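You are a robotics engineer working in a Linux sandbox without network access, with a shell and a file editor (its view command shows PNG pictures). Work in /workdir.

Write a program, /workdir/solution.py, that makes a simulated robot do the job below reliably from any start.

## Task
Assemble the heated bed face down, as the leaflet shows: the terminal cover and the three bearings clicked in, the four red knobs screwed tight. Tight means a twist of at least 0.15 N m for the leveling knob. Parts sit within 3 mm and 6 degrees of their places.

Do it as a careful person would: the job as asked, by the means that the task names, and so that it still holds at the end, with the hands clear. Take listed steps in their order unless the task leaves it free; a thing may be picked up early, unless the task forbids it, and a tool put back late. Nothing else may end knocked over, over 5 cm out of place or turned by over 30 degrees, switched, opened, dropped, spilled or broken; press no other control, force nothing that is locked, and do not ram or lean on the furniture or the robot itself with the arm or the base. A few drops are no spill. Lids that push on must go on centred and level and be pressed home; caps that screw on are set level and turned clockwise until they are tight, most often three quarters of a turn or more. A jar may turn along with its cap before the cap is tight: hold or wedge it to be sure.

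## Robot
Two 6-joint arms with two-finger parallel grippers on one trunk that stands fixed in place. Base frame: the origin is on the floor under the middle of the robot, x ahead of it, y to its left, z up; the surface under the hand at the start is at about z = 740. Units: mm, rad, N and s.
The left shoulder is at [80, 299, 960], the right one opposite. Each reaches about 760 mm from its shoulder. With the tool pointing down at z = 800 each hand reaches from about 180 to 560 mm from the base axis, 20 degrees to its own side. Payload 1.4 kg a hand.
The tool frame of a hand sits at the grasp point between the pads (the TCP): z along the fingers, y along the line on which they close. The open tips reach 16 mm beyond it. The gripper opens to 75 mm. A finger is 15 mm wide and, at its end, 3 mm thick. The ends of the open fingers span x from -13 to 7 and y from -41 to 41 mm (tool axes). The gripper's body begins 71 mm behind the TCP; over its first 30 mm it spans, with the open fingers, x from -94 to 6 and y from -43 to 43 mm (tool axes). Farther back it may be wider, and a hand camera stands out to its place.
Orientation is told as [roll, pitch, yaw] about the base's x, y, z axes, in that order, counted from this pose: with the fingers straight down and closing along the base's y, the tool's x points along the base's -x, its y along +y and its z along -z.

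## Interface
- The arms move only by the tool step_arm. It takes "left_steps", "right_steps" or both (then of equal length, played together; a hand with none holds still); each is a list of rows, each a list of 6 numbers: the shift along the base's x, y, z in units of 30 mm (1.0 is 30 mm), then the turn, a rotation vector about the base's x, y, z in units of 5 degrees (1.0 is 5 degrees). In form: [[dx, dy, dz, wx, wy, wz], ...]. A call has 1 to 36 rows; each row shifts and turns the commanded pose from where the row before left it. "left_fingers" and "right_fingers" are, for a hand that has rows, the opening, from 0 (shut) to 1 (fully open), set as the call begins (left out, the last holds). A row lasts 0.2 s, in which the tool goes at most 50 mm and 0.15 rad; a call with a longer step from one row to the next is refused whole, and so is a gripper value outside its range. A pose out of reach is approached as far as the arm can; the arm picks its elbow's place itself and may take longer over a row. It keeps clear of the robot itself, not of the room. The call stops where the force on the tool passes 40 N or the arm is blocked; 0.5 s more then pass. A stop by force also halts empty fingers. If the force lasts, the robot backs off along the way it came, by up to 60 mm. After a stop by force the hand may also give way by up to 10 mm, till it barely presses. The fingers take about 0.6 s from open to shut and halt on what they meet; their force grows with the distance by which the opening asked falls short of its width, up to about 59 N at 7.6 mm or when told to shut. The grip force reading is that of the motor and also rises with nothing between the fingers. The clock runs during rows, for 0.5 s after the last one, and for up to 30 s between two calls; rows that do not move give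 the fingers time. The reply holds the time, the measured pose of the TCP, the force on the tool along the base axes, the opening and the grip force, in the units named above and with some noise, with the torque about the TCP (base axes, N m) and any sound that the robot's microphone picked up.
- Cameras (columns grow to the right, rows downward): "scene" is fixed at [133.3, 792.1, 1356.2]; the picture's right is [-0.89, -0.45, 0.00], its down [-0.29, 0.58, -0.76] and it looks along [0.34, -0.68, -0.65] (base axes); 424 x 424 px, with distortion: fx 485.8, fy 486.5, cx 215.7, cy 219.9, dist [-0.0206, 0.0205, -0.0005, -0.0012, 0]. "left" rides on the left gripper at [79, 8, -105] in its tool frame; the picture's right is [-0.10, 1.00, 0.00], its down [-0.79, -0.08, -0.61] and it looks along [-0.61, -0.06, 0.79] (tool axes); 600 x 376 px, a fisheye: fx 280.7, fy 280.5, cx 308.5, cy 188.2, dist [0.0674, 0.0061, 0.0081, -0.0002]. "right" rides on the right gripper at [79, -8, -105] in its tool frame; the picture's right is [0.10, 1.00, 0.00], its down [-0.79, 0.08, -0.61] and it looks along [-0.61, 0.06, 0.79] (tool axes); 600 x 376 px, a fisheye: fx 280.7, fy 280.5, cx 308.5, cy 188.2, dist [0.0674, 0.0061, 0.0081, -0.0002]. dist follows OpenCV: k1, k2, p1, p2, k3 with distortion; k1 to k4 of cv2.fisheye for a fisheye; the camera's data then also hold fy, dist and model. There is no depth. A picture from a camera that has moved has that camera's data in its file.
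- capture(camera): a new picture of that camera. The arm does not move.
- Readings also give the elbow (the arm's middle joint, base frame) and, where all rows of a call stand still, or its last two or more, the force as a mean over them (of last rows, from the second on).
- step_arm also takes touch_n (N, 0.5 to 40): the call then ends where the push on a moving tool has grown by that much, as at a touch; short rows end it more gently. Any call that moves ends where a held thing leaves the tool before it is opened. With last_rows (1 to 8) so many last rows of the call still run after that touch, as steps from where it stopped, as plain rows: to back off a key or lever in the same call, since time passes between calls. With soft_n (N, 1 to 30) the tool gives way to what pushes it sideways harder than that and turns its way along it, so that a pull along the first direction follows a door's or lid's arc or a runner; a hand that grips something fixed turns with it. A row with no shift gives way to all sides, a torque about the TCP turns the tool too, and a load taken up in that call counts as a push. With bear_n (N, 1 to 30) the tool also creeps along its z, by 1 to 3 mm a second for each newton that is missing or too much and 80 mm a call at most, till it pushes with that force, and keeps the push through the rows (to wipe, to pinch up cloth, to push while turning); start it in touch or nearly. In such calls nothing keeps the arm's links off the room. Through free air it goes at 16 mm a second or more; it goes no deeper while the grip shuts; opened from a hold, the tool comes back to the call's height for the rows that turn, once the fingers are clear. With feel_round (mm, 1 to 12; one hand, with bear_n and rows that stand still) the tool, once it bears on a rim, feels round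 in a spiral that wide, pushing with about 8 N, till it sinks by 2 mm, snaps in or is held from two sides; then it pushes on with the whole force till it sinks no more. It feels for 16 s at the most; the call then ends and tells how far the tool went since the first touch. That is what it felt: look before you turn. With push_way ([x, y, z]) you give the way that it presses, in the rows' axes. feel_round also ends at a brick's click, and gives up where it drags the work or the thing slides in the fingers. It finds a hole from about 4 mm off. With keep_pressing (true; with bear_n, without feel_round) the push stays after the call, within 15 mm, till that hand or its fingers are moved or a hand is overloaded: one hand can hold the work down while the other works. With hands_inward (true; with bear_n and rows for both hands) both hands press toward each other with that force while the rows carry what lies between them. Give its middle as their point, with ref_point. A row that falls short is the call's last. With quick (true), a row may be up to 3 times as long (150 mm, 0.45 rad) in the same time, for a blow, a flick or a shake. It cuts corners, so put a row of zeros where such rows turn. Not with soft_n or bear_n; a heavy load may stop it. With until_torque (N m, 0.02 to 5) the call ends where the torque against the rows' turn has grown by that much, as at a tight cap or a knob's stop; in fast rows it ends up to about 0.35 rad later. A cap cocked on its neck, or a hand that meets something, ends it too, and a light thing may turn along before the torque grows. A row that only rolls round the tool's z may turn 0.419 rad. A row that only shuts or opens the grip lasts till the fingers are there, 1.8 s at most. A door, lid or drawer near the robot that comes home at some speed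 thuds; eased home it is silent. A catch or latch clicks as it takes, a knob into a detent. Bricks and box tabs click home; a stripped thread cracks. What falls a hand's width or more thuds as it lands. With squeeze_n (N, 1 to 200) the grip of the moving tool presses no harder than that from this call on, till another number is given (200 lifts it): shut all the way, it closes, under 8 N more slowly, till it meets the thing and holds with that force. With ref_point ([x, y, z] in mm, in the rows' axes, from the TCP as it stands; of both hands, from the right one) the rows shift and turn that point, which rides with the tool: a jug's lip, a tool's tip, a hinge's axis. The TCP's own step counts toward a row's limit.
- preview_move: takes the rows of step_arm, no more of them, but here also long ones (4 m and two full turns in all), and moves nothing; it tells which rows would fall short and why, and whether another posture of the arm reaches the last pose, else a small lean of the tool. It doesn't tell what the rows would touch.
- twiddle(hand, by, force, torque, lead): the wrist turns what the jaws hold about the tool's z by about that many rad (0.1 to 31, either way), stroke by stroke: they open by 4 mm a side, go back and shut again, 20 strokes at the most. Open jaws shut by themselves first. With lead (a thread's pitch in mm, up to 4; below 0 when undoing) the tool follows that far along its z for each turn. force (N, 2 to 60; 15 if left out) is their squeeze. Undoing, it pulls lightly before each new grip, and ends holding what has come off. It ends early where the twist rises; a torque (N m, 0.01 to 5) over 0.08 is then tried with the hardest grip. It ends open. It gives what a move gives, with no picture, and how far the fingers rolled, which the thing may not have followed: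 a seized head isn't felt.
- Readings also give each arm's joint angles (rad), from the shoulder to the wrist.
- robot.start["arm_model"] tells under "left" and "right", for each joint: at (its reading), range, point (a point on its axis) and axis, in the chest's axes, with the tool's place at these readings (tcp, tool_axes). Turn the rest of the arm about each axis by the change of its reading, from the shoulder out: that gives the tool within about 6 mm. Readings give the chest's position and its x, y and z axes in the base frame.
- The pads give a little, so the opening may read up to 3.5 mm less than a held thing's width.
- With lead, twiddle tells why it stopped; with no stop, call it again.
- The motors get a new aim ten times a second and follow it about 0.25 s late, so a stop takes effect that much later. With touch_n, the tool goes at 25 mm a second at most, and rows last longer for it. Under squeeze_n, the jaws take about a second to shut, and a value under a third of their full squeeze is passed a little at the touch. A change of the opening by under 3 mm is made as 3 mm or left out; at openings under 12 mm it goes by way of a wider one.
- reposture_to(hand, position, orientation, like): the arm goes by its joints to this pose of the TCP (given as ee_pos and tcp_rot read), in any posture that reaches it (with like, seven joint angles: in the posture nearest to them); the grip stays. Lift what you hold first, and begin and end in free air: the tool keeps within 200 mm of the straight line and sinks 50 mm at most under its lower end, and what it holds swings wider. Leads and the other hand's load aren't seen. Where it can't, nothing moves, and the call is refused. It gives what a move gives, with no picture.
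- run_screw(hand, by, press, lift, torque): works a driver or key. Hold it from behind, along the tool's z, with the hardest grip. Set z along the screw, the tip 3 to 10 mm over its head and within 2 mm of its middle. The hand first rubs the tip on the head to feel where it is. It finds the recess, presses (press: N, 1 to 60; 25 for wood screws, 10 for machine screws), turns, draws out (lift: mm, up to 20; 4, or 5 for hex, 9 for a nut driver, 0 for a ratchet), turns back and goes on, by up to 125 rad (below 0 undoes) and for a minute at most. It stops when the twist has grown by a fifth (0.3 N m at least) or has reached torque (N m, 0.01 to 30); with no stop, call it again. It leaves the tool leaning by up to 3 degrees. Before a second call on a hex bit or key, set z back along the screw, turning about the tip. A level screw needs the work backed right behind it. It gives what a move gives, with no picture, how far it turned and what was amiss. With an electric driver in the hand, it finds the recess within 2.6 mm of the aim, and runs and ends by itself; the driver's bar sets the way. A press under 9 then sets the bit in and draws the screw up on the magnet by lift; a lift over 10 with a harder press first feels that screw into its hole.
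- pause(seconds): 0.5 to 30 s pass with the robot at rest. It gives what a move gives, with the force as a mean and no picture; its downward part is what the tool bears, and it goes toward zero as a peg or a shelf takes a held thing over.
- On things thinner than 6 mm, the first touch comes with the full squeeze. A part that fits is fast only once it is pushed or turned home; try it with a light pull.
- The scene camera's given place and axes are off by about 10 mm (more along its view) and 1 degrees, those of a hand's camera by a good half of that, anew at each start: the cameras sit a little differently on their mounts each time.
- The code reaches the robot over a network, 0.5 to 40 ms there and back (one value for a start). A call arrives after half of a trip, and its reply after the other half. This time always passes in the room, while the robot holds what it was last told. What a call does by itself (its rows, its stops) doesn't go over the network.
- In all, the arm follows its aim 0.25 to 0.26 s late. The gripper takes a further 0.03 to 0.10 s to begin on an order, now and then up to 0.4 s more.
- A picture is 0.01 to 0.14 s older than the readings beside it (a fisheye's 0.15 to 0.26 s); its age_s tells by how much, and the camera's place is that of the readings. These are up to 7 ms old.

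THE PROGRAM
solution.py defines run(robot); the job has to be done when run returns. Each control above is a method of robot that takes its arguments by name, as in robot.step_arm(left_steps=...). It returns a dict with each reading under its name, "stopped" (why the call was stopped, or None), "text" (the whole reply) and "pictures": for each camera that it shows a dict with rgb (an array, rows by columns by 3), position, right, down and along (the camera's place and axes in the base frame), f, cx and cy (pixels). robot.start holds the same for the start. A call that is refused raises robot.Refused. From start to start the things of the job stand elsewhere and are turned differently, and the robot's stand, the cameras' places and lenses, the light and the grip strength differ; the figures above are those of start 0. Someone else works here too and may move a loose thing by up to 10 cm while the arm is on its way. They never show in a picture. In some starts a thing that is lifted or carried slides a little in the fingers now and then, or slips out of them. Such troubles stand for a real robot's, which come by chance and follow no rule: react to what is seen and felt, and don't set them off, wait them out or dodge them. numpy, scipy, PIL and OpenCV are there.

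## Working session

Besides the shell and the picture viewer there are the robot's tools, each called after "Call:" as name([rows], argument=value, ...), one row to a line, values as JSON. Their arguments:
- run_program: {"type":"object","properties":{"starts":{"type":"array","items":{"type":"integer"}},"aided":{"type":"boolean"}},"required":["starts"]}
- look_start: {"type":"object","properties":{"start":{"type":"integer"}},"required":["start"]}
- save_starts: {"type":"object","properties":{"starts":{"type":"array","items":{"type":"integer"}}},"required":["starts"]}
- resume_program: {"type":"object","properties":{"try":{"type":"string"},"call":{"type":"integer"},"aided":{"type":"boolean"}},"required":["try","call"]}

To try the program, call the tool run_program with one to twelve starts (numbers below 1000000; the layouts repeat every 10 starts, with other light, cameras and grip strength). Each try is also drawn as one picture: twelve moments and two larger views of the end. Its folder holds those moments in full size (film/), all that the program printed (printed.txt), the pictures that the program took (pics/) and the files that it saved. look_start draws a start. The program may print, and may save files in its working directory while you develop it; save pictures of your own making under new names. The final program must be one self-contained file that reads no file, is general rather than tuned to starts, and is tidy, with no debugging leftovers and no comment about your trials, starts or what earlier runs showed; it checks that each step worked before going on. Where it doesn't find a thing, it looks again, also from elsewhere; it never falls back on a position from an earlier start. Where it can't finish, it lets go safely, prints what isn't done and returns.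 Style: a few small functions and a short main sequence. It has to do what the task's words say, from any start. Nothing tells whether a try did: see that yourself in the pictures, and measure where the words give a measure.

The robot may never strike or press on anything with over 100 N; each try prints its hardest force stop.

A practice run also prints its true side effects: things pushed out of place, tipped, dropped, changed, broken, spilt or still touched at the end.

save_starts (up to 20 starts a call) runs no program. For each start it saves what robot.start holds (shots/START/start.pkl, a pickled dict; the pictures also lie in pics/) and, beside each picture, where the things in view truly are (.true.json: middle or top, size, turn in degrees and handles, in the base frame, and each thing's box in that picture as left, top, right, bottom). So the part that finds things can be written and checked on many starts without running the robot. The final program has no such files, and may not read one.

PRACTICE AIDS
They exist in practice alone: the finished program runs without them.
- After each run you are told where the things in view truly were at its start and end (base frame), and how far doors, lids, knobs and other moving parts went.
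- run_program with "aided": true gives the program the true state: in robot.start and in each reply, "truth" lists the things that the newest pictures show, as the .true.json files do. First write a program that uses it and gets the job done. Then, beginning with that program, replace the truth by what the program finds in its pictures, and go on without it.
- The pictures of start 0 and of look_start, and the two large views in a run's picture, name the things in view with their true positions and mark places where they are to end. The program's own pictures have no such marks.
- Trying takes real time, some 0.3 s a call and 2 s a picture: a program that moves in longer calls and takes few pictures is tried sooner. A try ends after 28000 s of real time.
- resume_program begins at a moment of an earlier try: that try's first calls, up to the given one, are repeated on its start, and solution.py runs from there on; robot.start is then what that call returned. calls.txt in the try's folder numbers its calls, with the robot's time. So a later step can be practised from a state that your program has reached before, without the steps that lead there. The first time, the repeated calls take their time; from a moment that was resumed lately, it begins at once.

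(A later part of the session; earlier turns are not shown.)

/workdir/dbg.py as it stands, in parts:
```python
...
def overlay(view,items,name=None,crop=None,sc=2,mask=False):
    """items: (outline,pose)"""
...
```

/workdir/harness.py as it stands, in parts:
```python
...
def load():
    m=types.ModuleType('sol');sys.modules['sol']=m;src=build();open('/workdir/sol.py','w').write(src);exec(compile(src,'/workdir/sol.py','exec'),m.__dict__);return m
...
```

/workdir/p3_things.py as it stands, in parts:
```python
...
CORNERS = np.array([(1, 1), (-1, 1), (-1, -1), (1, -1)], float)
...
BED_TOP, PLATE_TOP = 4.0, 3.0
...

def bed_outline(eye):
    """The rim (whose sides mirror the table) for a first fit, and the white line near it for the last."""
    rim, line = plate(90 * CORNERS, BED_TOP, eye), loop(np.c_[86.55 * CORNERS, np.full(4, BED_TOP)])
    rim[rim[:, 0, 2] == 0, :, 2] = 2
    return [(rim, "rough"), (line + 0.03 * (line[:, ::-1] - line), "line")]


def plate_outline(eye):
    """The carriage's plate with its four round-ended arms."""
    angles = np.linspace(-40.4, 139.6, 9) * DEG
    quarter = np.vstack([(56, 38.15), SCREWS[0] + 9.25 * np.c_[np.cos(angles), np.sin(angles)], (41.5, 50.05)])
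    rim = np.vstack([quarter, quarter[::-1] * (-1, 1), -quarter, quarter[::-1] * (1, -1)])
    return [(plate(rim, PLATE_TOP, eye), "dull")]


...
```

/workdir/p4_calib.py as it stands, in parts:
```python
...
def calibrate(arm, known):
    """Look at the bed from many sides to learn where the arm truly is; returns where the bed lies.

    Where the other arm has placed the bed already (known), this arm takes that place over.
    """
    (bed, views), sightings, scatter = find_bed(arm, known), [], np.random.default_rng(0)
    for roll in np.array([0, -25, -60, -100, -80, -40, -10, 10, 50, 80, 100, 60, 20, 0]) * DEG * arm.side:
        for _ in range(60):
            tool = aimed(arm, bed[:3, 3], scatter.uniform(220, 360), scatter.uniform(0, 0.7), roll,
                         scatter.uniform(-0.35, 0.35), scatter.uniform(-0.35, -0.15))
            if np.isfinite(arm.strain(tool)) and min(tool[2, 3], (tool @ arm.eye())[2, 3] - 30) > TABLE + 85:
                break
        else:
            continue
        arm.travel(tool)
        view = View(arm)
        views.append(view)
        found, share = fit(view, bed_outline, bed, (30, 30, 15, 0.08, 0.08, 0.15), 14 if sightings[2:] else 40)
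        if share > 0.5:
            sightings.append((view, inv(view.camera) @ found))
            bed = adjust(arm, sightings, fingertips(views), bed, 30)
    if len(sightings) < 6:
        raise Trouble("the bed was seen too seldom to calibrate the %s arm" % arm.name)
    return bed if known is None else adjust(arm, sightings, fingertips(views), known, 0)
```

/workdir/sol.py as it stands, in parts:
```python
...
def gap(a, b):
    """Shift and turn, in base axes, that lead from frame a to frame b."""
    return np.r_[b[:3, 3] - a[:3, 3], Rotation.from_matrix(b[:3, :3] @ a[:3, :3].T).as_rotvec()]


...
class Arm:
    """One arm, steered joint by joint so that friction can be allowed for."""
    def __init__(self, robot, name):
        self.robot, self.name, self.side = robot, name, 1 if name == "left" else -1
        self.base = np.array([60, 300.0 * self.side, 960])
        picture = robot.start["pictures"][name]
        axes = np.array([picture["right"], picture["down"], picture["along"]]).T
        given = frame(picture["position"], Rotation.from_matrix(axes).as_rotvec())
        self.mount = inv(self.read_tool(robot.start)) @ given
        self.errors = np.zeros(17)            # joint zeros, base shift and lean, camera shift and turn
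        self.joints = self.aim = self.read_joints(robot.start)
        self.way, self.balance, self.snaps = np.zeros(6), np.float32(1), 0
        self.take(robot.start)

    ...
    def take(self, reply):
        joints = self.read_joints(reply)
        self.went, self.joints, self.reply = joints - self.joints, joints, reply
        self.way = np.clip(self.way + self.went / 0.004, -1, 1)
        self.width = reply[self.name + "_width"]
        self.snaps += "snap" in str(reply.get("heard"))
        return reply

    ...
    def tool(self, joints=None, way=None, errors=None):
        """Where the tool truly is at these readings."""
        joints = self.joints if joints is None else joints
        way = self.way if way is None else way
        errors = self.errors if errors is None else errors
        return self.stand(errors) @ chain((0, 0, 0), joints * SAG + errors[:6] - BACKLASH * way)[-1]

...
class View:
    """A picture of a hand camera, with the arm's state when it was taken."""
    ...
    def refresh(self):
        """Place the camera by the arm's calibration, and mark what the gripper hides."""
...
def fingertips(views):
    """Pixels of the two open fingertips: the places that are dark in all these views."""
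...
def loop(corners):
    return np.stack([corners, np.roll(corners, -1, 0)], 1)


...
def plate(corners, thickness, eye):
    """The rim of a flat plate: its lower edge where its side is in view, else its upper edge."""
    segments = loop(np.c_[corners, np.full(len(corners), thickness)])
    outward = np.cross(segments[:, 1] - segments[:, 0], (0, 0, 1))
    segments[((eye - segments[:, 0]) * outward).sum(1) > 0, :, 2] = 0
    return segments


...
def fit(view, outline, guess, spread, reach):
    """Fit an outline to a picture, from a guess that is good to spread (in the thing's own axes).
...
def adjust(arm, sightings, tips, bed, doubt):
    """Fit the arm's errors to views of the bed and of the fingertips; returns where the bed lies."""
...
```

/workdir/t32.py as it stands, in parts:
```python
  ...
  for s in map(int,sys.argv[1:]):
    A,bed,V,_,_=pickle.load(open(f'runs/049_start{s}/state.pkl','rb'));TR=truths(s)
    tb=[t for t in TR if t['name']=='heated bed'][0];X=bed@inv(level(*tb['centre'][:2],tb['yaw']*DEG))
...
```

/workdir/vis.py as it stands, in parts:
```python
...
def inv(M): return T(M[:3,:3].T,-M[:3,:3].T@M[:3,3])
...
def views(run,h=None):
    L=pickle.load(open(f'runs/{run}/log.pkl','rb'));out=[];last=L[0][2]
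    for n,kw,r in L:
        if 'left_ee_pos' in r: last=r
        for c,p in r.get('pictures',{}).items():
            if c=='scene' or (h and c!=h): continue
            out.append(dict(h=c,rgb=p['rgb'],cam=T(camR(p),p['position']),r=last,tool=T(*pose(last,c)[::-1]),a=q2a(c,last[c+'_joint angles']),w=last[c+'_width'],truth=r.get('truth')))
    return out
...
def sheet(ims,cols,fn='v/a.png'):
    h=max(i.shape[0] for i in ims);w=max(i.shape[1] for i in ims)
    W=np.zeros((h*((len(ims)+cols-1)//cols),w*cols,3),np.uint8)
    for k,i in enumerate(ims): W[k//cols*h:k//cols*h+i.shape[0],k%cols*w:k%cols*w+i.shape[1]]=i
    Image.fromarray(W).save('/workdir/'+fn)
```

```bash
cd /workdir; cat > rep.py <<'EOF'
"""replay a logged run: rebuild Views with the arm's state"""
import harness,pickle,glob,json,os
S=harness.load()
from sol import *
from dbg import *
from PIL import Image
class Fake:
    Refused=Exception
def replay(run):
    L=pickle.load(open(f'runs/{run}/log.pkl','rb'));r=Fake();r.start=L[0][2]
    A={n:Arm(r,n) for n in('left','right')};V=[]
    files=sorted(f for f in glob.glob(f'runs/{run}/pics/*.png') if not os.path.basename(f).startswith('000'))
    for i,(n,kw,q) in enumerate(L[1:],1):
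        if n=='capture':
            c=kw['camera'];p=dict(q['pictures'][c]);p['rgb']=np.array(Image.open(f'runs/{run}/pics/{i:03d}_{c}.png').convert('RGB'))
            r.capture=lambda camera:{'pictures':{c:p}}
            v=View(A[c]);v.call=i;V.append(v)
        else:
            for h in A:
                if h+'_steps' in kw or kw.get('hand')==h: A[h].take(q)
    return A,V
EOF
cat > t33.py <<'EOF'
from rep import *
import vis,sys
s=sys.argv[1]
A,V=replay(f'049_start{s}')
B,bed=pickle.load(open(f'runs/049_start{s}/state0.pkl','rb'))
ims=[]
for a,b in zip(A.values(),B):
    a.errors=b.errors
    vs=[v for v in V if v.arm is a and v.call<=84][6:]
    for v in vs:
        v.refresh();f,sh=fit(v,bed_outline,bed,(30,30,15,.08,.08,.15),14)
        print(v.call,round(sh,2),(gap(bed,f)*np.repeat([1,1000],3)).round(1))
        if a.name=='right': ims.append(overlay(v,[(bed_outline,f)],crop=(150,0,450,250),sc=2))
vis.sheet(ims[:6],3)
EOF
python t33.py 38
```

```text
Traceback (most recent call last):
  File "/workdir/t33.py", line 4, in <module>
    A,V=replay(f'049_start{s}')
        ~~~~~~^^^^^^^^^^^^^^^^^
  File "/workdir/rep.py", line 15, in replay
    c=kw['camera'];p=dict(q['pictures'][c]);p['rgb']=np.array(Image.open(f'runs/{run}/pics/{i:03d}_{c}.png').convert('RGB'))
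                                                              ~~~~~~~~~~^^^^^^^^^^^^^^^^^^^^^^^^^^^^^^^^^^^^
FileNotFoundError: [Errno 2] No such file or directory: 'runs/049_start38/pics/004_left.png'
```

View /workdir/v/a.png

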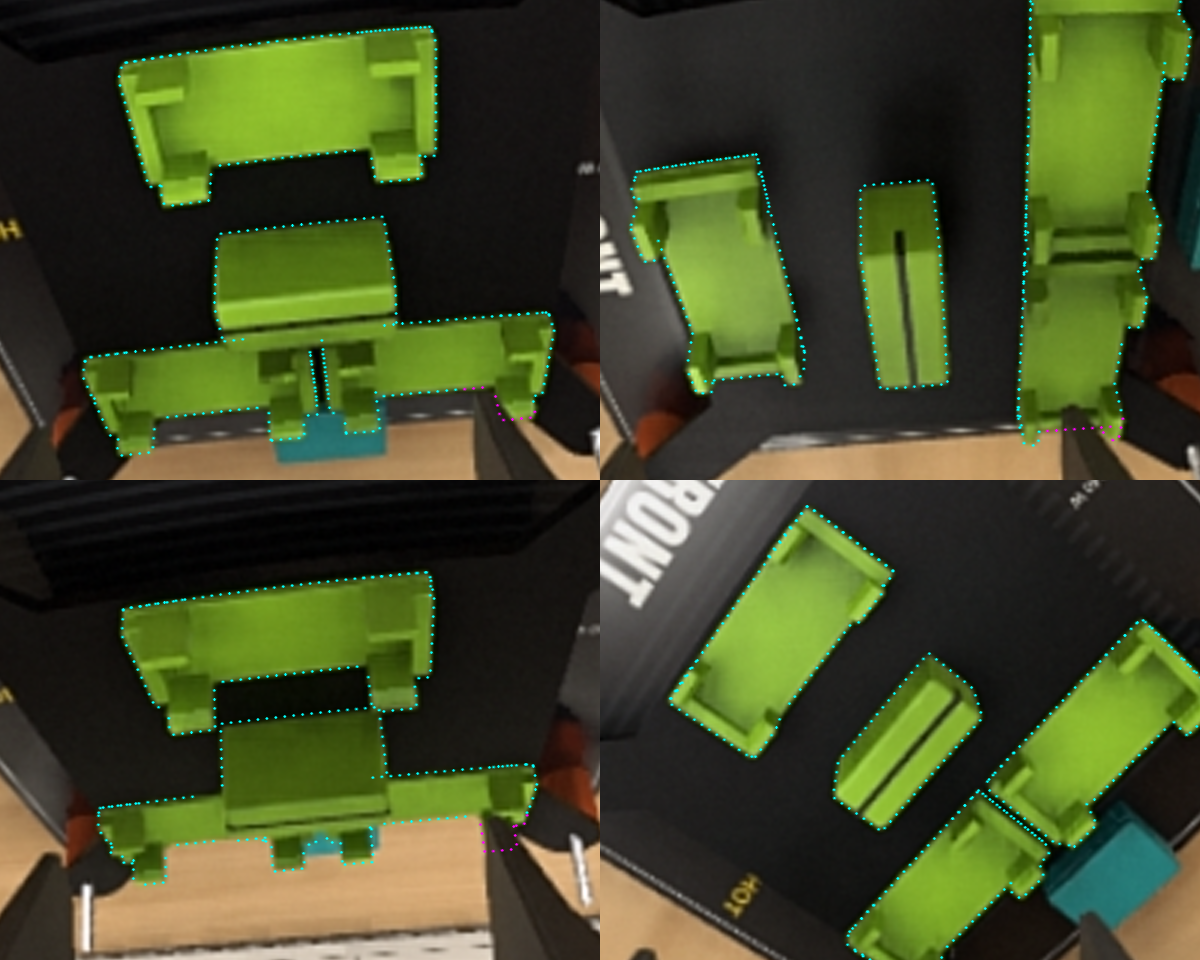

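```bash
cd /workdir; head -12 runs/049_start38/calls.txt; ls runs/049_start38/pics | grep png | head -14 | tr '\n' ' '; python -c "
import pickle
L=pickle.load(open('runs/049_start38/log.pkl','rb'));print([(i,l[0]) for i,l in enumerate(L[:22])])"
```

```text
1 2.1 s step_arm
2 5.3 s step_arm
3 7.8 s step_arm
4 7.8 s capture
5 10.8 s step_arm
6 10.8 s capture
7 13.5 s step_arm
8 13.5 s capture
9 16.1 s step_arm
10 16.1 s capture
11 19.2 s step_arm
12 19.2 s capture
000_left.png 000_right.png 000_scene.png 005_left.png 008_left.png 010_left.png 013_left.png 015_left.png 018_left.png 020_left.png 023_left.png 025_left.png 028_left.png 030_left.png [(0, 'start'), (1, 'step_arm'), (2, 'step_arm'), (3, 'step_arm'), (4, 'capture'), (5, 'step_arm'), (6, 'capture'), (7, 'step_arm'), (8, 'capture'), (9, 'step_arm'), (10, 'capture'), (11, 'step_arm'), (12, 'capture'), (13, 'step_arm'), (14, 'capture'), (15, 'step_arm'), (16, 'capture'), (17, 'step_arm'), (18, 'capture'), (19, 'step_arm'), (20, 'capture'), (21, 'step_arm')]
```

```bash
cd /workdir; python - <<'EOF'
s=open('rep.py').read()
s=s.replace("np.array(Image.open(f'runs/{run}/pics/{i:03d}_{c}.png').convert('RGB'))","np.array(Image.open(files[len(V)]).convert('RGB'))")
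s=s.replace("files=sorted(f for f in glob.glob(f'runs/{run}/pics/*.png') if not os.path.basename(f).startswith('000'))","files=sorted((f for f in glob.glob(f'runs/{run}/pics/*.png') if not os.path.basename(f).startswith('000')),key=lambda f:int(os.path.basename(f).split('_')[0]))")
open('rep.py','w').write(s)
EOF
ls runs/049_start38/pics/*.png | wc -l; python t33.py 38
```

```text
55
16 0.62 [ 3.4 -1.1 -2.5 13.5 -0.8  7. ]
18 0.55 [  3.2  -5.   -7.5 -28.    5.1  -7.6]
20 0.58 [ -0.9  -0.3   0.7 -14.5  11.1  -6.9]
22 0.67 [-0.4  1.8  1.6 -9.4  1.7  0.7]
24 0.68 [-1.1  1.3  0.7 -6.   2.8 -2.1]
26 0.57 [  0.6  -4.2  -4.5 -11.2   3.8  -6.3]
28 0.64 [ -0.3  -2.2  -2.    6.8  24.2 -15.9]
30 0.53 [  2.   -1.   -3.7 -13.5  -5.8  -3.3]
32 0.52 [ 1.2 -0.6 -0.2 34.6 -1.9  3.4]
34 0.61 [ -0.1  -0.2   0.1 -16.9  -2.6  -3.5]
36 0.6 [  1.2  -0.1   1.5 -20.8  -3.2  -3.1]
38 0.54 [ -0.4  -0.   -1.5 -39.   41.8   1. ]
40 0.6 [ 4.5 -1.7 -7.2  2.  -6.3  1.6]
42 0.59 [ 0.4  1.   0.9 20.4 -6.6  7.9]
57 0.4 [ 0.5 -0.5  0.4  0.9 -7.8 -1.7]
59 0.56 [ 1.   0.2 -2.9 -0.2 14.5  2.3]
61 0.58 [ 0.7 -0.5  0.8  0.8 -1.6 -1.6]
63 0.55 [-0.5  0.1 -0.2 12.2 -1.5  1.3]
65 0.53 [-0.1  0.2  1.1 -1.3 -7.3  1. ]
67 0.58 [-1.  -0.3  0.4 -2.6 -2.3 -1.4]
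69 0.56 [-3.8 -1.5  2.9 -1.5  2.   3.1]
71 0.66 [ 0.5 -0.4  0.1 -4.8 -6.1 -2. ]
73 0.58 [  4.    1.3  -2.5  10.8 -20.4  -0.5]
75 0.7 [-1.9  0.4  0.2  4.1 -7.3  0.3]
77 0.49 [-0.3 -0.8  0.   0.5  0.3 -3.6]
79 0.61 [ 1.7 -0.3 -3.8 -4.7  3.  -4.7]
81 0.57 [-1.3 -0.4  1.5 -0.6 -3.7 -3. ]
83 0.48 [-0.1 -1.3 -0.3 -3.  -0.7 -0.8]
```

View /workdir/v/a.png

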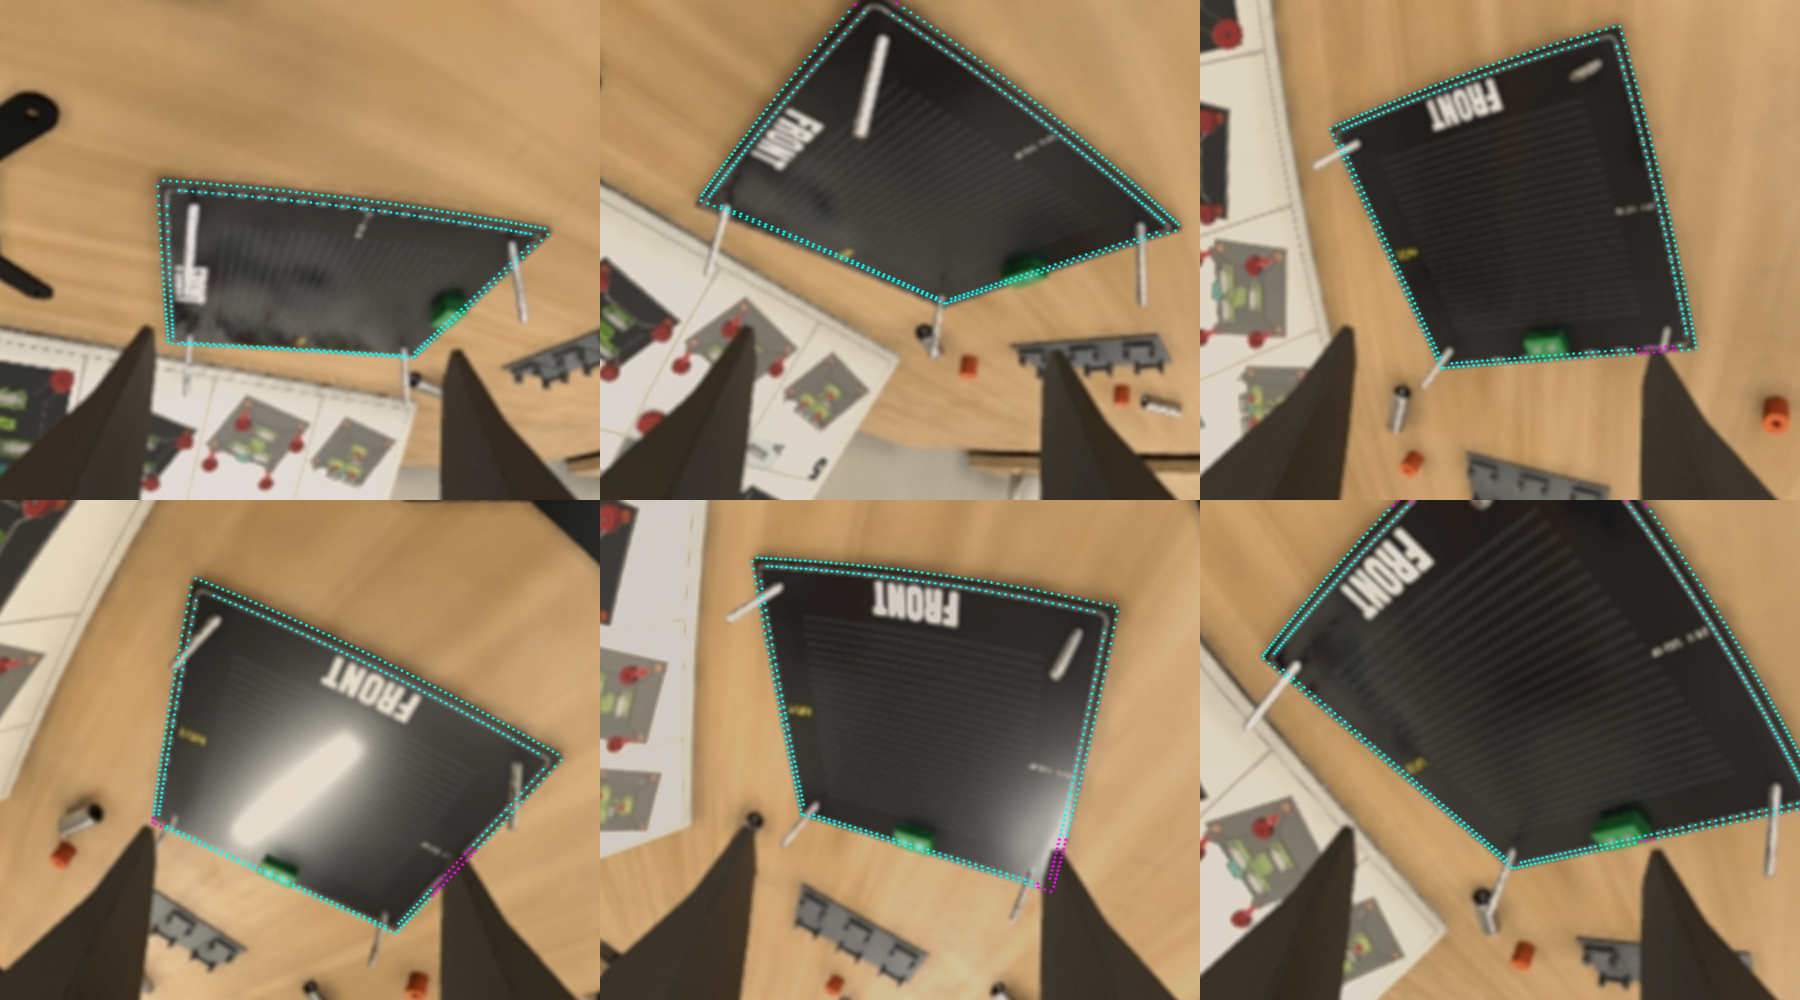

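```bash
cd /workdir; cat > t34.py <<'EOF'
from rep import *
import vis,sys
def mk(mode,low=2,half=90):
    def o(eye):
        rim, line = plate(half * CORNERS, BED_TOP, eye), loop(np.c_[86.55 * CORNERS, np.full(4, BED_TOP)])
        line=line + 0.03 * (line[:, ::-1] - line)
        near=rim[:,0,2]==0;rim[near,:,2]=low
        if mode=='a': return [(rim[~near],'dull'),(rim[near],'rough'),(line,'line')]
        if mode=='b': return [(rim[~near],'dull'),(rim[near],'rough'),(line[near],'line')]
        if mode=='c': return [(rim,'dull')]
        if mode=='d': return [(rim,'dull'),(line,'line')]
    return o
for s in sys.argv[1:]:
  A,V=replay(f'049_start{s}')
  B,bed=pickle.load(open(f'runs/049_start{s}/state0.pkl','rb'))
  for a,b in zip(A.values(),B):
    allv=[v for v in V if v.arm is a and v.call<=84];vs=allv[6:];out=[]
    for mode in 'abcd':
        a.errors=b.errors;sg=[];shs=[]
        for v in vs:
            v.refresh();f,sh=fit(v,mk(mode),bed,(30,30,15,.08,.08,.15),14);shs.append(sh)
            if sh>.4: sg.append((v,inv(v.camera)@f))
        k=adjust(a,sg,fingertips(allv),bed,30)
        R=np.array([gap(k,a.tool(v.joints,v.way)@a.eye()@s_) for v,s_ in sg])
        out.append('%s %d %.2f %.2f %.1f'%(mode,len(sg),np.mean(shs),np.sqrt((R[:,:3]**2).mean()),1000*np.sqrt((R[:,3:]**2).mean())))
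    print(s,' | '.join(out),flush=True)
EOF
(python t34.py 30 31 32 33 34 > v/1.txt &  python t34.py 35 36 37 38 39 > v/2.txt; wait); cat v/1.txt v/2.txt
```

```text
30 a 14 0.84 0.33 1.3 | b 14 0.96 0.34 1.3 | c 14 0.96 0.34 1.2 | d 14 0.87 0.33 1.4
30 a 14 0.80 0.49 1.4 | b 14 0.97 0.49 1.4 | c 14 0.96 0.55 1.4 | d 14 0.84 0.52 1.3
31 a 14 0.79 0.53 1.3 | b 14 0.98 0.53 1.2 | c 14 0.97 0.59 1.6 | d 14 0.82 0.53 1.3
31 a 14 0.74 0.71 1.8 | b 14 0.97 0.71 1.8 | c 14 0.96 0.76 2.3 | d 14 0.78 0.71 1.9
32 a 14 0.75 0.53 1.7 | b 14 0.98 0.53 1.6 | c 14 0.97 0.54 1.9 | d 14 0.80 0.53 1.7
32 a 14 0.85 0.59 1.2 | b 14 0.98 0.60 1.2 | c 14 0.98 0.65 1.4 | d 14 0.88 0.62 1.2
33 a 14 0.76 0.54 1.6 | b 14 0.95 0.58 2.1 | c 14 0.94 0.62 2.2 | d 14 0.82 0.53 1.5
33 a 14 0.78 0.41 1.3 | b 14 0.96 0.42 1.3 | c 14 0.95 0.47 1.6 | d 14 0.82 0.43 1.3
34 a 14 0.81 0.69 1.6 | b 14 0.95 0.72 1.6 | c 14 0.95 0.69 1.5 | d 14 0.85 0.66 1.3
34 a 14 0.78 0.57 1.4 | b 14 0.95 0.57 1.4 | c 14 0.95 0.59 1.7 | d 14 0.83 0.58 1.4
35 a 14 0.73 0.51 1.2 | b 14 0.94 0.52 1.2 | c 14 0.95 0.50 1.2 | d 14 0.78 0.51 1.3
35 a 14 0.75 0.50 1.5 | b 14 0.95 0.50 1.4 | c 14 0.95 0.54 1.7 | d 14 0.80 0.52 1.6
36 a 14 0.87 0.58 1.4 | b 14 0.96 0.59 1.5 | c 14 0.96 0.59 1.7 | d 14 0.90 0.58 1.5
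36 a 14 0.79 0.44 1.3 | b 14 0.96 0.44 1.4 | c 14 0.96 0.43 1.6 | d 14 0.83 0.43 1.4
37 a 14 0.82 0.65 1.6 | b 14 0.97 0.66 1.6 | c 14 0.97 0.65 1.7 | d 14 0.86 0.65 1.7
37 a 14 0.83 0.54 1.5 | b 14 0.97 0.54 1.5 | c 14 0.98 0.58 1.7 | d 14 0.86 0.55 1.6
38 a 14 0.72 0.56 1.7 | b 14 0.98 0.55 1.6 | c 14 0.97 0.58 1.9 | d 14 0.78 0.57 1.7
38 a 14 0.69 0.44 1.5 | b 14 0.94 0.44 1.5 | c 14 0.96 0.50 1.8 | d 14 0.76 0.48 1.5
39 a 14 0.75 0.46 1.6 | b 14 0.98 0.45 1.6 | c 14 0.98 0.44 1.8 | d 14 0.81 0.46 1.7
39 a 14 0.83 0.50 1.4 | b 14 0.98 0.51 1.4 | c 14 0.98 0.54 1.6 | d 14 0.87 0.51 1.5
```

```bash
cd /workdir; python - <<'EOF'
s=open('p3_things.py').read()
a=s.index('def bed_outline');b=s.index('def plate_outline')
s=s[:a]+'''def bed_outline(eye):
    """The rim, which is only roughly seen where its side mirrors the table, and the white line near it."""
    rim, line = plate(90 * CORNERS, BED_TOP, eye), loop(np.c_[86.55 * CORNERS, np.full(4, BED_TOP)])
    near = rim[:, 0, 2] == 0
    return [(rim[~near], "dull"), (rim[near] + (0, 0, 2), "rough"), (line + 0.03 * (line[:, ::-1] - line), "line")]


'''+s[b:]
open('p3_things.py','w').write(s)
s=open('p4_calib.py').read().replace("if share > 0.5:","if share > 0.45:");open('p4_calib.py','w').write(s)
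EOF
cat old/p5_hands.py rig.py; cat runs/048_start0/solution.py; cat runs/048_start0/o.txt | cut -c1-200 | tail -20
```

```text
# ---------------------------------------------------------------- handling

PAD = np.array([-0.5, 0, 9])          # the point of the tool that is set on a thing's middle
STIFFNESS = np.array([80, 80, 80, 10, 10, 10]) * 1e3       # N mm for a radian


def hand(point, yaw, tilt):
    """The tool with its pads at the point, the fingers pointing tilt from the vertical toward yaw."""
    return frame(point) @ spin(2, yaw) @ spin(1, -tilt) @ DOWN @ frame(-PAD)


def swing_down(arm, point):
    """Which way the point goes, for each mm that it sinks, when only the shoulder gives."""
    way = jacobian(arm.base, arm.joints, point)[:3, 1]
    return way / -way[2]


def dab(arm, depth, force=4):
    """Sink by the shoulder alone, to that depth or until it presses; returns how far it sank."""
    top = arm.tool()[2, 3]
    lever = -jacobian(arm.base, arm.joints, arm.tool()[:3, 3])[2, 1]
    limit, step = FRICTION[1] + force * lever / STIFFNESS[1], 0.036
    while top - arm.tool()[2, 3] < depth and arm.aim[1] - arm.joints[1] < limit:
        arm.play(np.linspace(arm.aim, arm.aim + np.eye(6)[1] * step, 4)[1:])
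        step = 0.014
    return top - arm.tool()[2, 3]


def press(arm, tool, force, point):
    """Push straight down at a point of the tool, each joint wound up for its share."""
    joints = arm.solve(tool)
    lever = jacobian(arm.base, joints, apply(chain(arm.base, joints)[-1], point))[2]
    return arm.play(np.linspace(arm.aim, joints - force * lever / STIFFNESS, 4)[1:])


def strain(arm, tool):
    """How awkward a tool frame is for the arm; infinite where it can't be had."""
    joints, near = arm.solve(tool), apply(tool, [(40, 0, -166), (-44, 0, -70)])[:, 0]
    if margin(joints) < 0.06 or near[0] < 205 or near[1] < 255:
        return np.inf
    return (max(1.2 - joints[2], 0) / 0.35) ** 2 + (joints[4] / 0.7) ** 2 + (joints[5] / 1.6) ** 4
import pickle,numpy as np,sol as S
from sol import *
from dbg import *
def restore(robot,path,f="state.pkl"):
    st=pickle.load(open('/workdir/runs/'+path+'/'+f,'rb'));A=st[0]
    for a in A.values():
        a.robot=robot
        if a.name+'_ee_pos' in robot.start: a.reply=robot.start
    return st
def world(a,TR):
    tb=[t for t in TR if t['name']=='heated bed'][0]
    return a.bed@inv(level(*tb['centre'][:2],tb['yaw']*DEG))
def tooldown(a,p,tilt=0,roll=0):
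    o=np.array(p[:2])-a.base[:2]
    return frame(p)@spin(2,np.arctan2(o[1],o[0]))@spin(1,-tilt*DEG)@spin(2,roll*DEG)@DOWN
def show(a,tag=''):
    t=a.tool();c=a.tool(a.aim,0);r=a.reply;n=a.name
    print(tag,'tcp',t[:3,3].round(1),'cmd',c[:3,3].round(1),'F',r.get(n+'_mean force',r[n+'_wrist_force']),'T',r[n+'_torque'],'w',a.width,r[n+'_finger_force'],'dq',((a.aim-a.joints)*1000).round().astype(int),r['stopped'],extra(r)[:200])
def hold(a,n=3,**k): return a.play([a.aim]*n,**k)
def snap(robot,cam,name):
    from PIL import Image
    import dbg
    dbg.N[0]+=1
    Image.fromarray(robot.capture(camera=cam)['pictures'][cam]['rgb']).save('d%03d_%s.png'%(dbg.N[0],name))
def tposes(robot,kind,X):
    out=[]
    for t in robot.truth:
        if t['name']==NAMES[kind]: out.append(X@frame((t['centre'][0],t['centre'][1],t['foot_top_z'][0]),(0,0,t['yaw']*DEG)))
    return out
def fmt(g): return (g*np.repeat([1,57.3],3)).round(1)
GH={'cover':9,'spacer':10,'knob':8,'bearing':7.5,'carriage':14}
WID={'cover':22,'spacer':16,'knob':35,'bearing':15,'carriage':14}
def dpick(a,kind,pose,yaw,tilt,squeeze=4,vis=True):
    robot=a.robot
    g=lambda p:hand(apply(p,(0,0,GH[kind])),yaw+wrap(heading(p)-heading(pose)),tilt)
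    a.travel(lifted(g(pose),35),opening=WID[kind]+22)
    v=View(a);p=pose
    if vis:
        p,s=fit(v,OUTLINES[kind],pose,(6,6,.7,.003,.003,.1 if kind in('cover','bearing','carriage') else 1e-4),8);print(kind,'hover',fmt(gap(pose,p)),round(s,2))
    overlay(v,[(OUTLINES[kind],p)],'hover',mask=True,sc=1)
    a.line(g(p),8);m=a.settle(g(p),PAD,1.0);show(a,'at %.1f'%m)
    hold(a,5,opening=WID[kind]-squeeze);show(a,'shut')
    v=View(a);q=p
    if vis:
        q,s=fit(v,OUTLINES[kind],p,(3,3,.7,.003,.003,.1 if kind in('cover','bearing','carriage') else 1e-4),5);print('held',fmt(gap(p,q)),round(s,2))
        q2,s=fit(v,OUTLINES[kind],q,(3,3,5,.003,.003,.1 if kind in('cover','bearing','carriage') else 1e-4),3);print('free z',fmt(gap(q,q2)),round(s,2))
    overlay(v,[(OUTLINES[kind],q)],'held',crop=(240,100,380,240),sc=4,mask=True)
    held=inv(v.tool)@q
    print('pad in part',apply(inv(held),PAD).round(1))
    a.line(lifted(a.tool(),25),8)
    return held
def dhover(a,kind,held,bed,place,height,outline=bed_outline):
    a.travel(lifted(bed@place,height)@inv(held))
    v=View(a);b,s=fit(v,outline,bed,(6,6,2,.01,.01,.05),10);print('bed',fmt(gap(bed,b)),round(s,2))
    q=v.tool@held
    if kind!='bearing':
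        q,s=fit(v,OUTLINES[kind],q,(1,1,1,.01,.01,.02),3);print('in hand',fmt(gap(v.tool@held,q)),round(s,2))
    overlay(v,[(OUTLINES[kind],q),(outline,b)],'over',sc=2,mask=True)
    return b,inv(v.tool)@q
def where(a,held,goal,tag=''):
    r=a.reply;n=a.name
    print(tag,fmt(gap(goal,a.tool()@held)),'F',r.get(n+'_mean force',r[n+'_wrist_force']),'w',a.width,'dq',((a.aim-a.joints)*1000).round().astype(int),r['stopped'] or '',extra(r)[:200])
def push(a,goal,force,point,rows=3):
    q=a.solve(goal);J=jacobian(a.base,q,apply(chain(a.base,q)[-1],point))
    return a.play([q+J[:3].T@np.array([0,0,-force])/STIFFNESS]*rows)
def peck(a,held,goal,entry,off=(0,0),steps=(40,15,15),tag='',over=2.0,yaw=0):
    """goal: seated frame; entry: height over it at which the first contact comes"""
    out=goal[:2,3]-a.base[:2];r=norm(out);u=np.r_[out/r,0];w=np.cross((0,0,1),u)
    G=frame(u*off[0]+w*off[1])@goal@spin(2,yaw*DEG);T=G@inv(held);pt=held[:3,3]
    arc=jacobian(a.base,a.solve(lifted(T,entry)),G[:3,3]+(0,0,entry))[:3,1];arc=arc/-arc[2]
    S0=frame(-arc*over)@lifted(T,entry)
    if norm(gap(a.tool(),S0)[:3])>4: a.line(lifted(S0,2),6)
    m=a.settle(S0,pt,0.45,rise=.45)
    g=gap(goal,a.tool()@held);c=g[:3]+arc*(g[2]-entry)
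    s='%s off(%.1f,%.1f) yaw %.1f from %.1f:'%(tag,c@u,c@w,g[5]/DEG,g[2]-entry)
    for st in steps:
        j=a.aim.copy();j[1]+=st/1000;a.play(np.linspace(a.aim,j,4)[1:]);g=gap(goal,a.tool()@held)
        s+='  z%.1f (%.1f,%.1f) d%d'%(g[2]-entry,g[:3]@u,g[:3]@w,(a.aim-a.joints)[1]*1000)
        if a.reply['stopped']: s+=' STOP '+a.reply['stopped']
        if g[2]-entry<-5: break
    print(s,extra(a.reply).replace('stops so far','')[:80])
    return g[2]-entry
def unpeck(a,h):
    a.line(lifted(a.tool(),h),4)
def ortho(v,pose,h,x0,x1,y0,y1,sc,grid=10,gain=1.15):
    xs=np.arange(x0,x1,1/sc);ys=np.arange(y1,y0,-1/sc)
    P=np.stack(np.meshgrid(xs,ys,[h]),-1)[:,:,0]
    im=np.clip(v.colours(v.pixels(apply(pose,P)))*gain,0,255).astype(np.uint8).copy()
    for x in range(int(np.ceil(x0/grid))*grid,int(x1),grid):
        for y in range(int(np.ceil(y0/grid))*grid,int(y1)+1,grid):
            cv2.drawMarker(im,(int(round((x-x0)*sc)),int(round((y1-y)*sc))),(255,0,255) if x and y else (0,255,255),cv2.MARKER_CROSS,5)
    return im
def flat(b): return level(*b[:2,3],heading(b))
def look(a,kind,held,bed,outline=bed_outline,tag=None,h=0):
    v=View(a);b0=lifted(flat(bed),h);b,s=fit(v,outline,b0,(5,5,.8,.003,.003,.03),7)
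    q,s2=(v.tool@held,0) if kind=='bearing' else fit(v,OUTLINES[kind],v.tool@held,(.3,.3,.3,.003,.003,.01),3)
    print('   look bed',fmt(gap(b0,b)),round(s,2),'hand',fmt(gap(v.tool@held,q))[:3],round(s2,2))
    if tag: overlay(v,[(OUTLINES[kind],q),(outline,b)],tag,sc=2,mask=True)
    return b,held,v
def set_on(a,kind,held,bed,seat,entry,tol,tries=6,outline=bed_outline,fix=1,deep=6,lever=20,h=0):
    a.travel(lifted(bed@seat,entry+14)@inv(held))
    bed,held,v=look(a,kind,held,bed,outline,'over',h)
    a.line(lifted(bed@seat,entry+5)@inv(held),5)
    for n in range(tries):
        for k in range(3):
            door=bed@frame((0,0,entry))@seat;arc=swing_down(a,door[:3,3])
            m=a.settle(frame(-2.5*arc)@door@inv(held),held[:3,3],tol,lever=lever,rise=.45)
            bed,held,v=look(a,kind,held,bed,outline,None,h)
            door=bed@frame((0,0,entry))@seat;g=gap(door,a.tool()@held);c=g[:3]+arc*g[2]
            print('  settle %.2f'%m,'miss',c[:2].round(2),'h %.1f'%g[2],'turn',fmt(g)[3:])
            if norm(c)<tol and g[2]>.3: break
        d=dab(a,g[2]+deep+1)-g[2];where(a,held,door,' DAB %.1f'%d)
        if d>deep: return bed,held,True
        b,_,v=look(a,kind,held,bed,outline,'touch',h);r=inv(b)@a.tool()@held;print('   in touch',(r[:3,3]-seat[:3,3]-(0,0,entry)).round(2));tprint(a.robot,NAMES[kind] if kind in('cover','carriage') else 'xx')
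        ray=inv(b)[:3,:3]@((a.tool()@held)[:3,3]-v.camera[:3,3]);e=r[2,3]-seat[2,3]-entry
        held=inv(a.tool())@b@frame(-ray/ray[2]*e*fix)@r
        a.play([a.joints]*2);a.nudge(-np.eye(6)[1]*.008)
    return bed,held,False
def az(a,p): return np.arctan2(p[1]-a.base[1],p[0]-a.base[0])
def rad(a,p): return norm(np.array(p[:2])-a.base[:2])
def refind(a,kind,pose,X):
    for _ in range(2):
        a.travel(aimed(a,pose[:3,3],220,np.clip((rad(a,pose[:3,3])-400)/300,0,.7),0));View(a)
        pose=min((p for p in tposes(a.robot,kind,X) if p[2,3]<742),key=lambda p:norm(p[:2,3]-pose[:2,3]))
    return pose
def dpick(a,kind,pose,yaw,tilt,squeeze=4,vis=True,X=None):
    robot=a.robot
    g=lambda p:hand(apply(p,(0,0,GH[kind])),yaw+(wrap(heading(p)-heading(pose)) if kind in('cover','bearing','carriage') else 0),tilt)
    a.travel(lifted(g(pose),35),opening=WID[kind]+22)
    v=View(a);p=pose;sy=.1 if kind!='spacer' else 1e-4
    if vis:
        p,s=max((fit(v,OUTLINES[kind],pose@spin(2,y*DEG),(6,6,.3,.003,.003,sy),8) for y in ((0,10,20) if kind=='knob' else (0,))),key=lambda r:r[1]);print(kind,'hover',fmt(gap(pose,p)),round(s,2))
        if s<.5 and X is not None:
            q=refind(a,kind,pose,X);return dpick(a,kind,frame(q[:3,3]-pose[:3,3])@pose,yaw,tilt,squeeze,vis)
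    a.line(g(p),8);m=a.settle(g(p),PAD,1.0)
    hold(a,5,opening=WID[kind]-squeeze);show(a,'shut')
    v=View(a);q=p
    if vis:
        q,s=max((fit(v,OUTLINES[kind],flat(p)@spin(2,y*DEG),(3,3,.5,.003,.003,sy),5) for y in ((0,10,20) if kind=='knob' else (0,))),key=lambda r:r[1]);print('held',fmt(gap(flat(p),q)),round(s,2))
        q2,s=fit(v,OUTLINES[kind],q,(3,3,5,.003,.003,sy),3);print('free z',fmt(gap(q,q2)),round(s,2))
    overlay(v,[(OUTLINES[kind],q)],'held',crop=(240,100,380,240),sc=4,mask=True)
    held=inv(v.tool)@q
    print('pad in part',apply(inv(held),PAD).round(1))
    a.line(lifted(a.tool(),25),8)
    return held
def plan(A,kind,pose,goals,yaws,lift=30):
    best=(np.inf,)
    for a in A:
      for tilt in np.arange(0,51,3)*DEG:
        for y in yaws:
          g=hand((0,0,GH[kind]),y,tilt);c0=max(strain(a,pose@g),strain(a,lifted(pose@g,35)))+((tilt-8*DEG)/(14*DEG))**2
          if c0>best[0]: continue
          for goal in goals:
            c=c0+max(strain(a,goal@g),strain(a,lifted(goal@g,lift)))
            if c<best[0]: best=(c,a,y,tilt,goal)
    print('plan',kind,round(best[0],1),best[1].name,round(best[2]/DEG),round(best[3]/DEG),best[1].solve(best[4]@hand((0,0,GH[kind]),best[2],best[3])).round(2))
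    return best[1:]
def park(a): a.travel(frame((270,a.side*420,930))@DOWN)
MOUNTED=[]
def look(a,kind,held,bed,tag=None,spread=(5,5,.8,.003,.003,.03),reach=7):
    v=View(a);b0=flat(bed)
    q,s2=(v.tool@held,0) if kind in(None,'bearing') else fit(v,OUTLINES[kind],v.tool@held,(.3,.3,.3,.003,.003,.01),3)
    if kind: v.hide(v.tool@held,SHAPES[kind])
    for k,m in MOUNTED: v.hide(bed@m,SHAPES[k])
    b,s=fit(v,bed_outline,b0,spread,reach)
    print('   look bed',fmt(gap(b0,b)),round(s,2),'hand',fmt(gap(v.tool@held,q))[:3],round(s2,2))
    if tag: overlay(v,[(bed_outline,b)]+([(OUTLINES[kind],q)] if kind else []),tag,sc=1,mask=True)
    return b,v
def set_on(a,kind,held,bed,seat,entry,tol,offs=(0,),deep=6,lever=20,back=0):
    T=lifted(bed@seat,entry+14)@inv(held);u=-T[:3,0]*(1,1,0);u/=norm(u)
    if back:
        a.travel(frame(-u*back)@T);bed,v=look(a,kind,held,bed,'back');a.line(lifted(bed@seat,entry+14)@inv(held),15)
    else: a.travel(T)
    bed,v=look(a,kind,held,bed,'over')
    a.line(lifted(bed@seat,entry+5)@inv(held),5)
    for off in offs:
        for k in range(3):
            door=frame(u*off)@bed@frame((0,0,entry))@seat;arc=swing_down(a,door[:3,3])
            m=a.settle(frame(-2.5*arc)@door@inv(held),held[:3,3],tol,lever=lever,rise=.45)
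            bed,v=look(a,kind,held,bed)
            door=frame(u*off)@bed@frame((0,0,entry))@seat;g=gap(door,a.tool()@held);c=g[:3]+arc*g[2]
            print('  settle %.2f'%m,'miss',c[:2].round(2),'h %.1f'%g[2],'turn',fmt(g)[3:])
            if norm(c)<tol and g[2]>.3: break
        d=dab(a,g[2]+deep+1)-g[2];where(a,held,door,' DAB off %.1f: %.1f'%(off,d))
        if d>deep: return bed,True
        look(a,kind,held,bed,'touch');tprint(a.robot,NAMES[kind] if kind in('cover','carriage') else 'xx','heated')
        a.play([a.joints]*2);a.nudge(-np.eye(6)[1]*.008)
    return bed,False
def tk(robot,name='knob',near=None):
    L=[t for t in robot.truth if name in t['name']]
    if not L: return 'unseen'
    t=max(L,key=lambda t:t['centre'][2]) if near is None else min(L,key=lambda t:norm(np.array(t['centre'][:2])-near[:2]))
    return '%s yaw %s tilt %s z %s'%(t['centre'],t['yaw'],t['tilt'],t['foot_top_z'])
def turn(a,axis,angle,sink=0,pace=.12,T0=None,**k):
    T0=a.tool(way=0) if T0 is None else T0;n=int(abs(angle)/pace)+1
    path=[a.solve(frame(axis)@frame((0,0,-sink))@spin(2,angle*i/n)@frame(-np.array(axis))@T0) for i in range(1,n+1)]
    return a.follow(path,**k)
def wrist_path(a,q0,point,rolls):
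    goal=apply(a.tool(q0,0),point)[:2];q=q0.copy();out=[]
    for r in rolls:
        q[5]=r
        for _ in range(3):
            p=apply(a.tool(q,0),point);J=jacobian(a.base,q,apply(chain(a.base,q)[-1],point))[:2,3:5]
            q[3:5]+=np.linalg.solve(J,goal-p[:2])
        out.append(q.copy())
    return out
import sys
sys.path.insert(0,'/workdir')
import harness,pickle,time
S=harness.load()
from sol import *
from dbg import *
from rig import *
def main(robot):
    A,V,TR,bed,held,seat,q0,pt,c=restore(robot,'046_start0','state9.pkl')
    a=A['left'];o=A['right'];L=1.83
    def stroke(f,t,**k):
        P=np.array(wrist_path(a,q0,pt,np.linspace(f,t,int(abs(t-f)/.125)+2)));d=np.diff(P,axis=0);d=np.vstack([d,0*d[:1]])
        aims=[P[i+1]+FRICTION*np.sign(d[i])*(abs(d[i])>1e-4)+WRIST_LAG*d[i+1] for i in range(len(P)-1)]
        return a.play(aims+[aims[-1],P[-1]],**k)
    stroke(L,0);start=0;total=5.52+L/6.283;over=0
    for n in range(3):
        last=start
        for k,q in enumerate(wrist_path(a,q0,pt,np.arange(start-.14,-L,-.14))):
            r=a.play([q]*3);last=q[5]
            print('%.2f'%(total+(start-a.joints[5])/6.283),(apply(a.tool(),pt)-c).round(1),'q5 %.3f'%a.joints[5],'dq',((a.aim-a.joints)*1000).round().astype(int),r['left_torque'][2],a.width,r['left_finger_force'],r['stopped'] or '',r.get('heard',''))
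            if abs(a.aim-a.joints)[5]>.04:
                snap(robot,a.name,'t');print('    ',tk(robot),'|',tk(robot,'heated'))
                if not over: pickle.dump((A,V,TR,bed,held,seat,q0,pt,c),open('state.pkl','wb'));print('calls',len(robot.log)-1);hold(a,3,opening=0)
                over+=1
            if r['stopped'] or r.get('heard') or abs(a.aim-a.joints)[5]>.25 or over>8: print('\n\n\n');return
        total+=(start-a.joints[5])/6.283;snap(robot,a.name,'t');print('    ',tk(robot),'|',tk(robot,'heated'))
        hold(a,2,opening=51);stroke(last,L);a.nudge((q0-a.joints)*(1,0,0,0,0,0));hold(a,3,opening=32);start=L
    print('\n\n\n')
def run(robot): harness.drive(main,robot)
6.20 [-29.3   5.7  -2.1] q5 1.178 dq [   2   -4   -2 -119   -1  -48] 0.49 35.2 57.0  
     [516.0, 181.0, 771.0] yaw 16.0 tilt 0 z [765.0, 778.0] | [462.0, 89.0, 763.0] yaw -76.0 tilt 0 z [740.0, 786.0]
6.22 [-29.4   5.9  -2.4] q5 1.044 dq [   2   -4   -4 -118   -5  -54] 0.55 35.1 56.4  
     [516.0, 181.0, 771.0] yaw 8.0 tilt 0 z [765.0, 778.0] | [462.0, 89.0, 763.0] yaw -76.0 tilt 0 z [740.0, 786.0]
6.24 [-29.2   6.1  -2.4] q5 0.916 dq [   2   -4   -4 -118   -9  -66] 0.63 35.1 56.6  
     [517.0, 181.0, 771.0] yaw 1.0 tilt 0 z [765.0, 778.0] | [462.0, 89.0, 763.0] yaw -76.0 tilt 0 z [740.0, 786.0]
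6.26 [-28.7   6.4  -2.5] q5 0.785 dq [   0   -3   -7 -114  -12  -75] 0.71 35.1 56.7  
     [517.0, 181.0, 771.0] yaw -6.0 tilt 0 z [765.0, 778.0] | [462.0, 89.0, 763.0] yaw -76.0 tilt 0 z [740.0, 786.0]
6.28 [-28.2   6.6  -2.8] q5 0.651 dq [   0   -2  -10 -108  -16  -81] 0.8 35.1 55.9  
     [517.0, 181.0, 771.0] yaw -13.0 tilt 0 z [765.0, 778.0] | [463.0, 89.0, 763.0] yaw -76.0 tilt 0 z [740.0, 786.0]
6.30 [-20.8   6.3  -3. ] q5 0.515 dq [ -3  -2 -10 -78 -19 -85] 0.73 35.0 55.6  
     [525.0, 182.0, 771.0] yaw -18.0 tilt 0 z [765.0, 778.0] | [466.0, 93.0, 763.0] yaw -79.0 tilt 0 z [740.0, 786.0]
6.33 [-12.7   4.8  -3. ] q5 0.365 dq [ -5  -1 -11 -43 -17 -75] 0.62 34.8 55.1  
     [532.0, 181.0, 771.0] yaw -21.0 tilt 0 z [765.0, 778.0] | [469.0, 95.0, 763.0] yaw -81.0 tilt 0 z [740.0, 786.0]
6.35 [-9.2  3.9 -3.1] q5 0.199 dq [ -5  -1 -11 -27 -10 -49] 0.35 33.9 49.2  
     [533.0, 181.0, 772.0] yaw -21.0 tilt 0 z [765.0, 778.0] | [470.0, 95.0, 763.0] yaw -81.0 tilt 0 z [740.0, 786.0]
```

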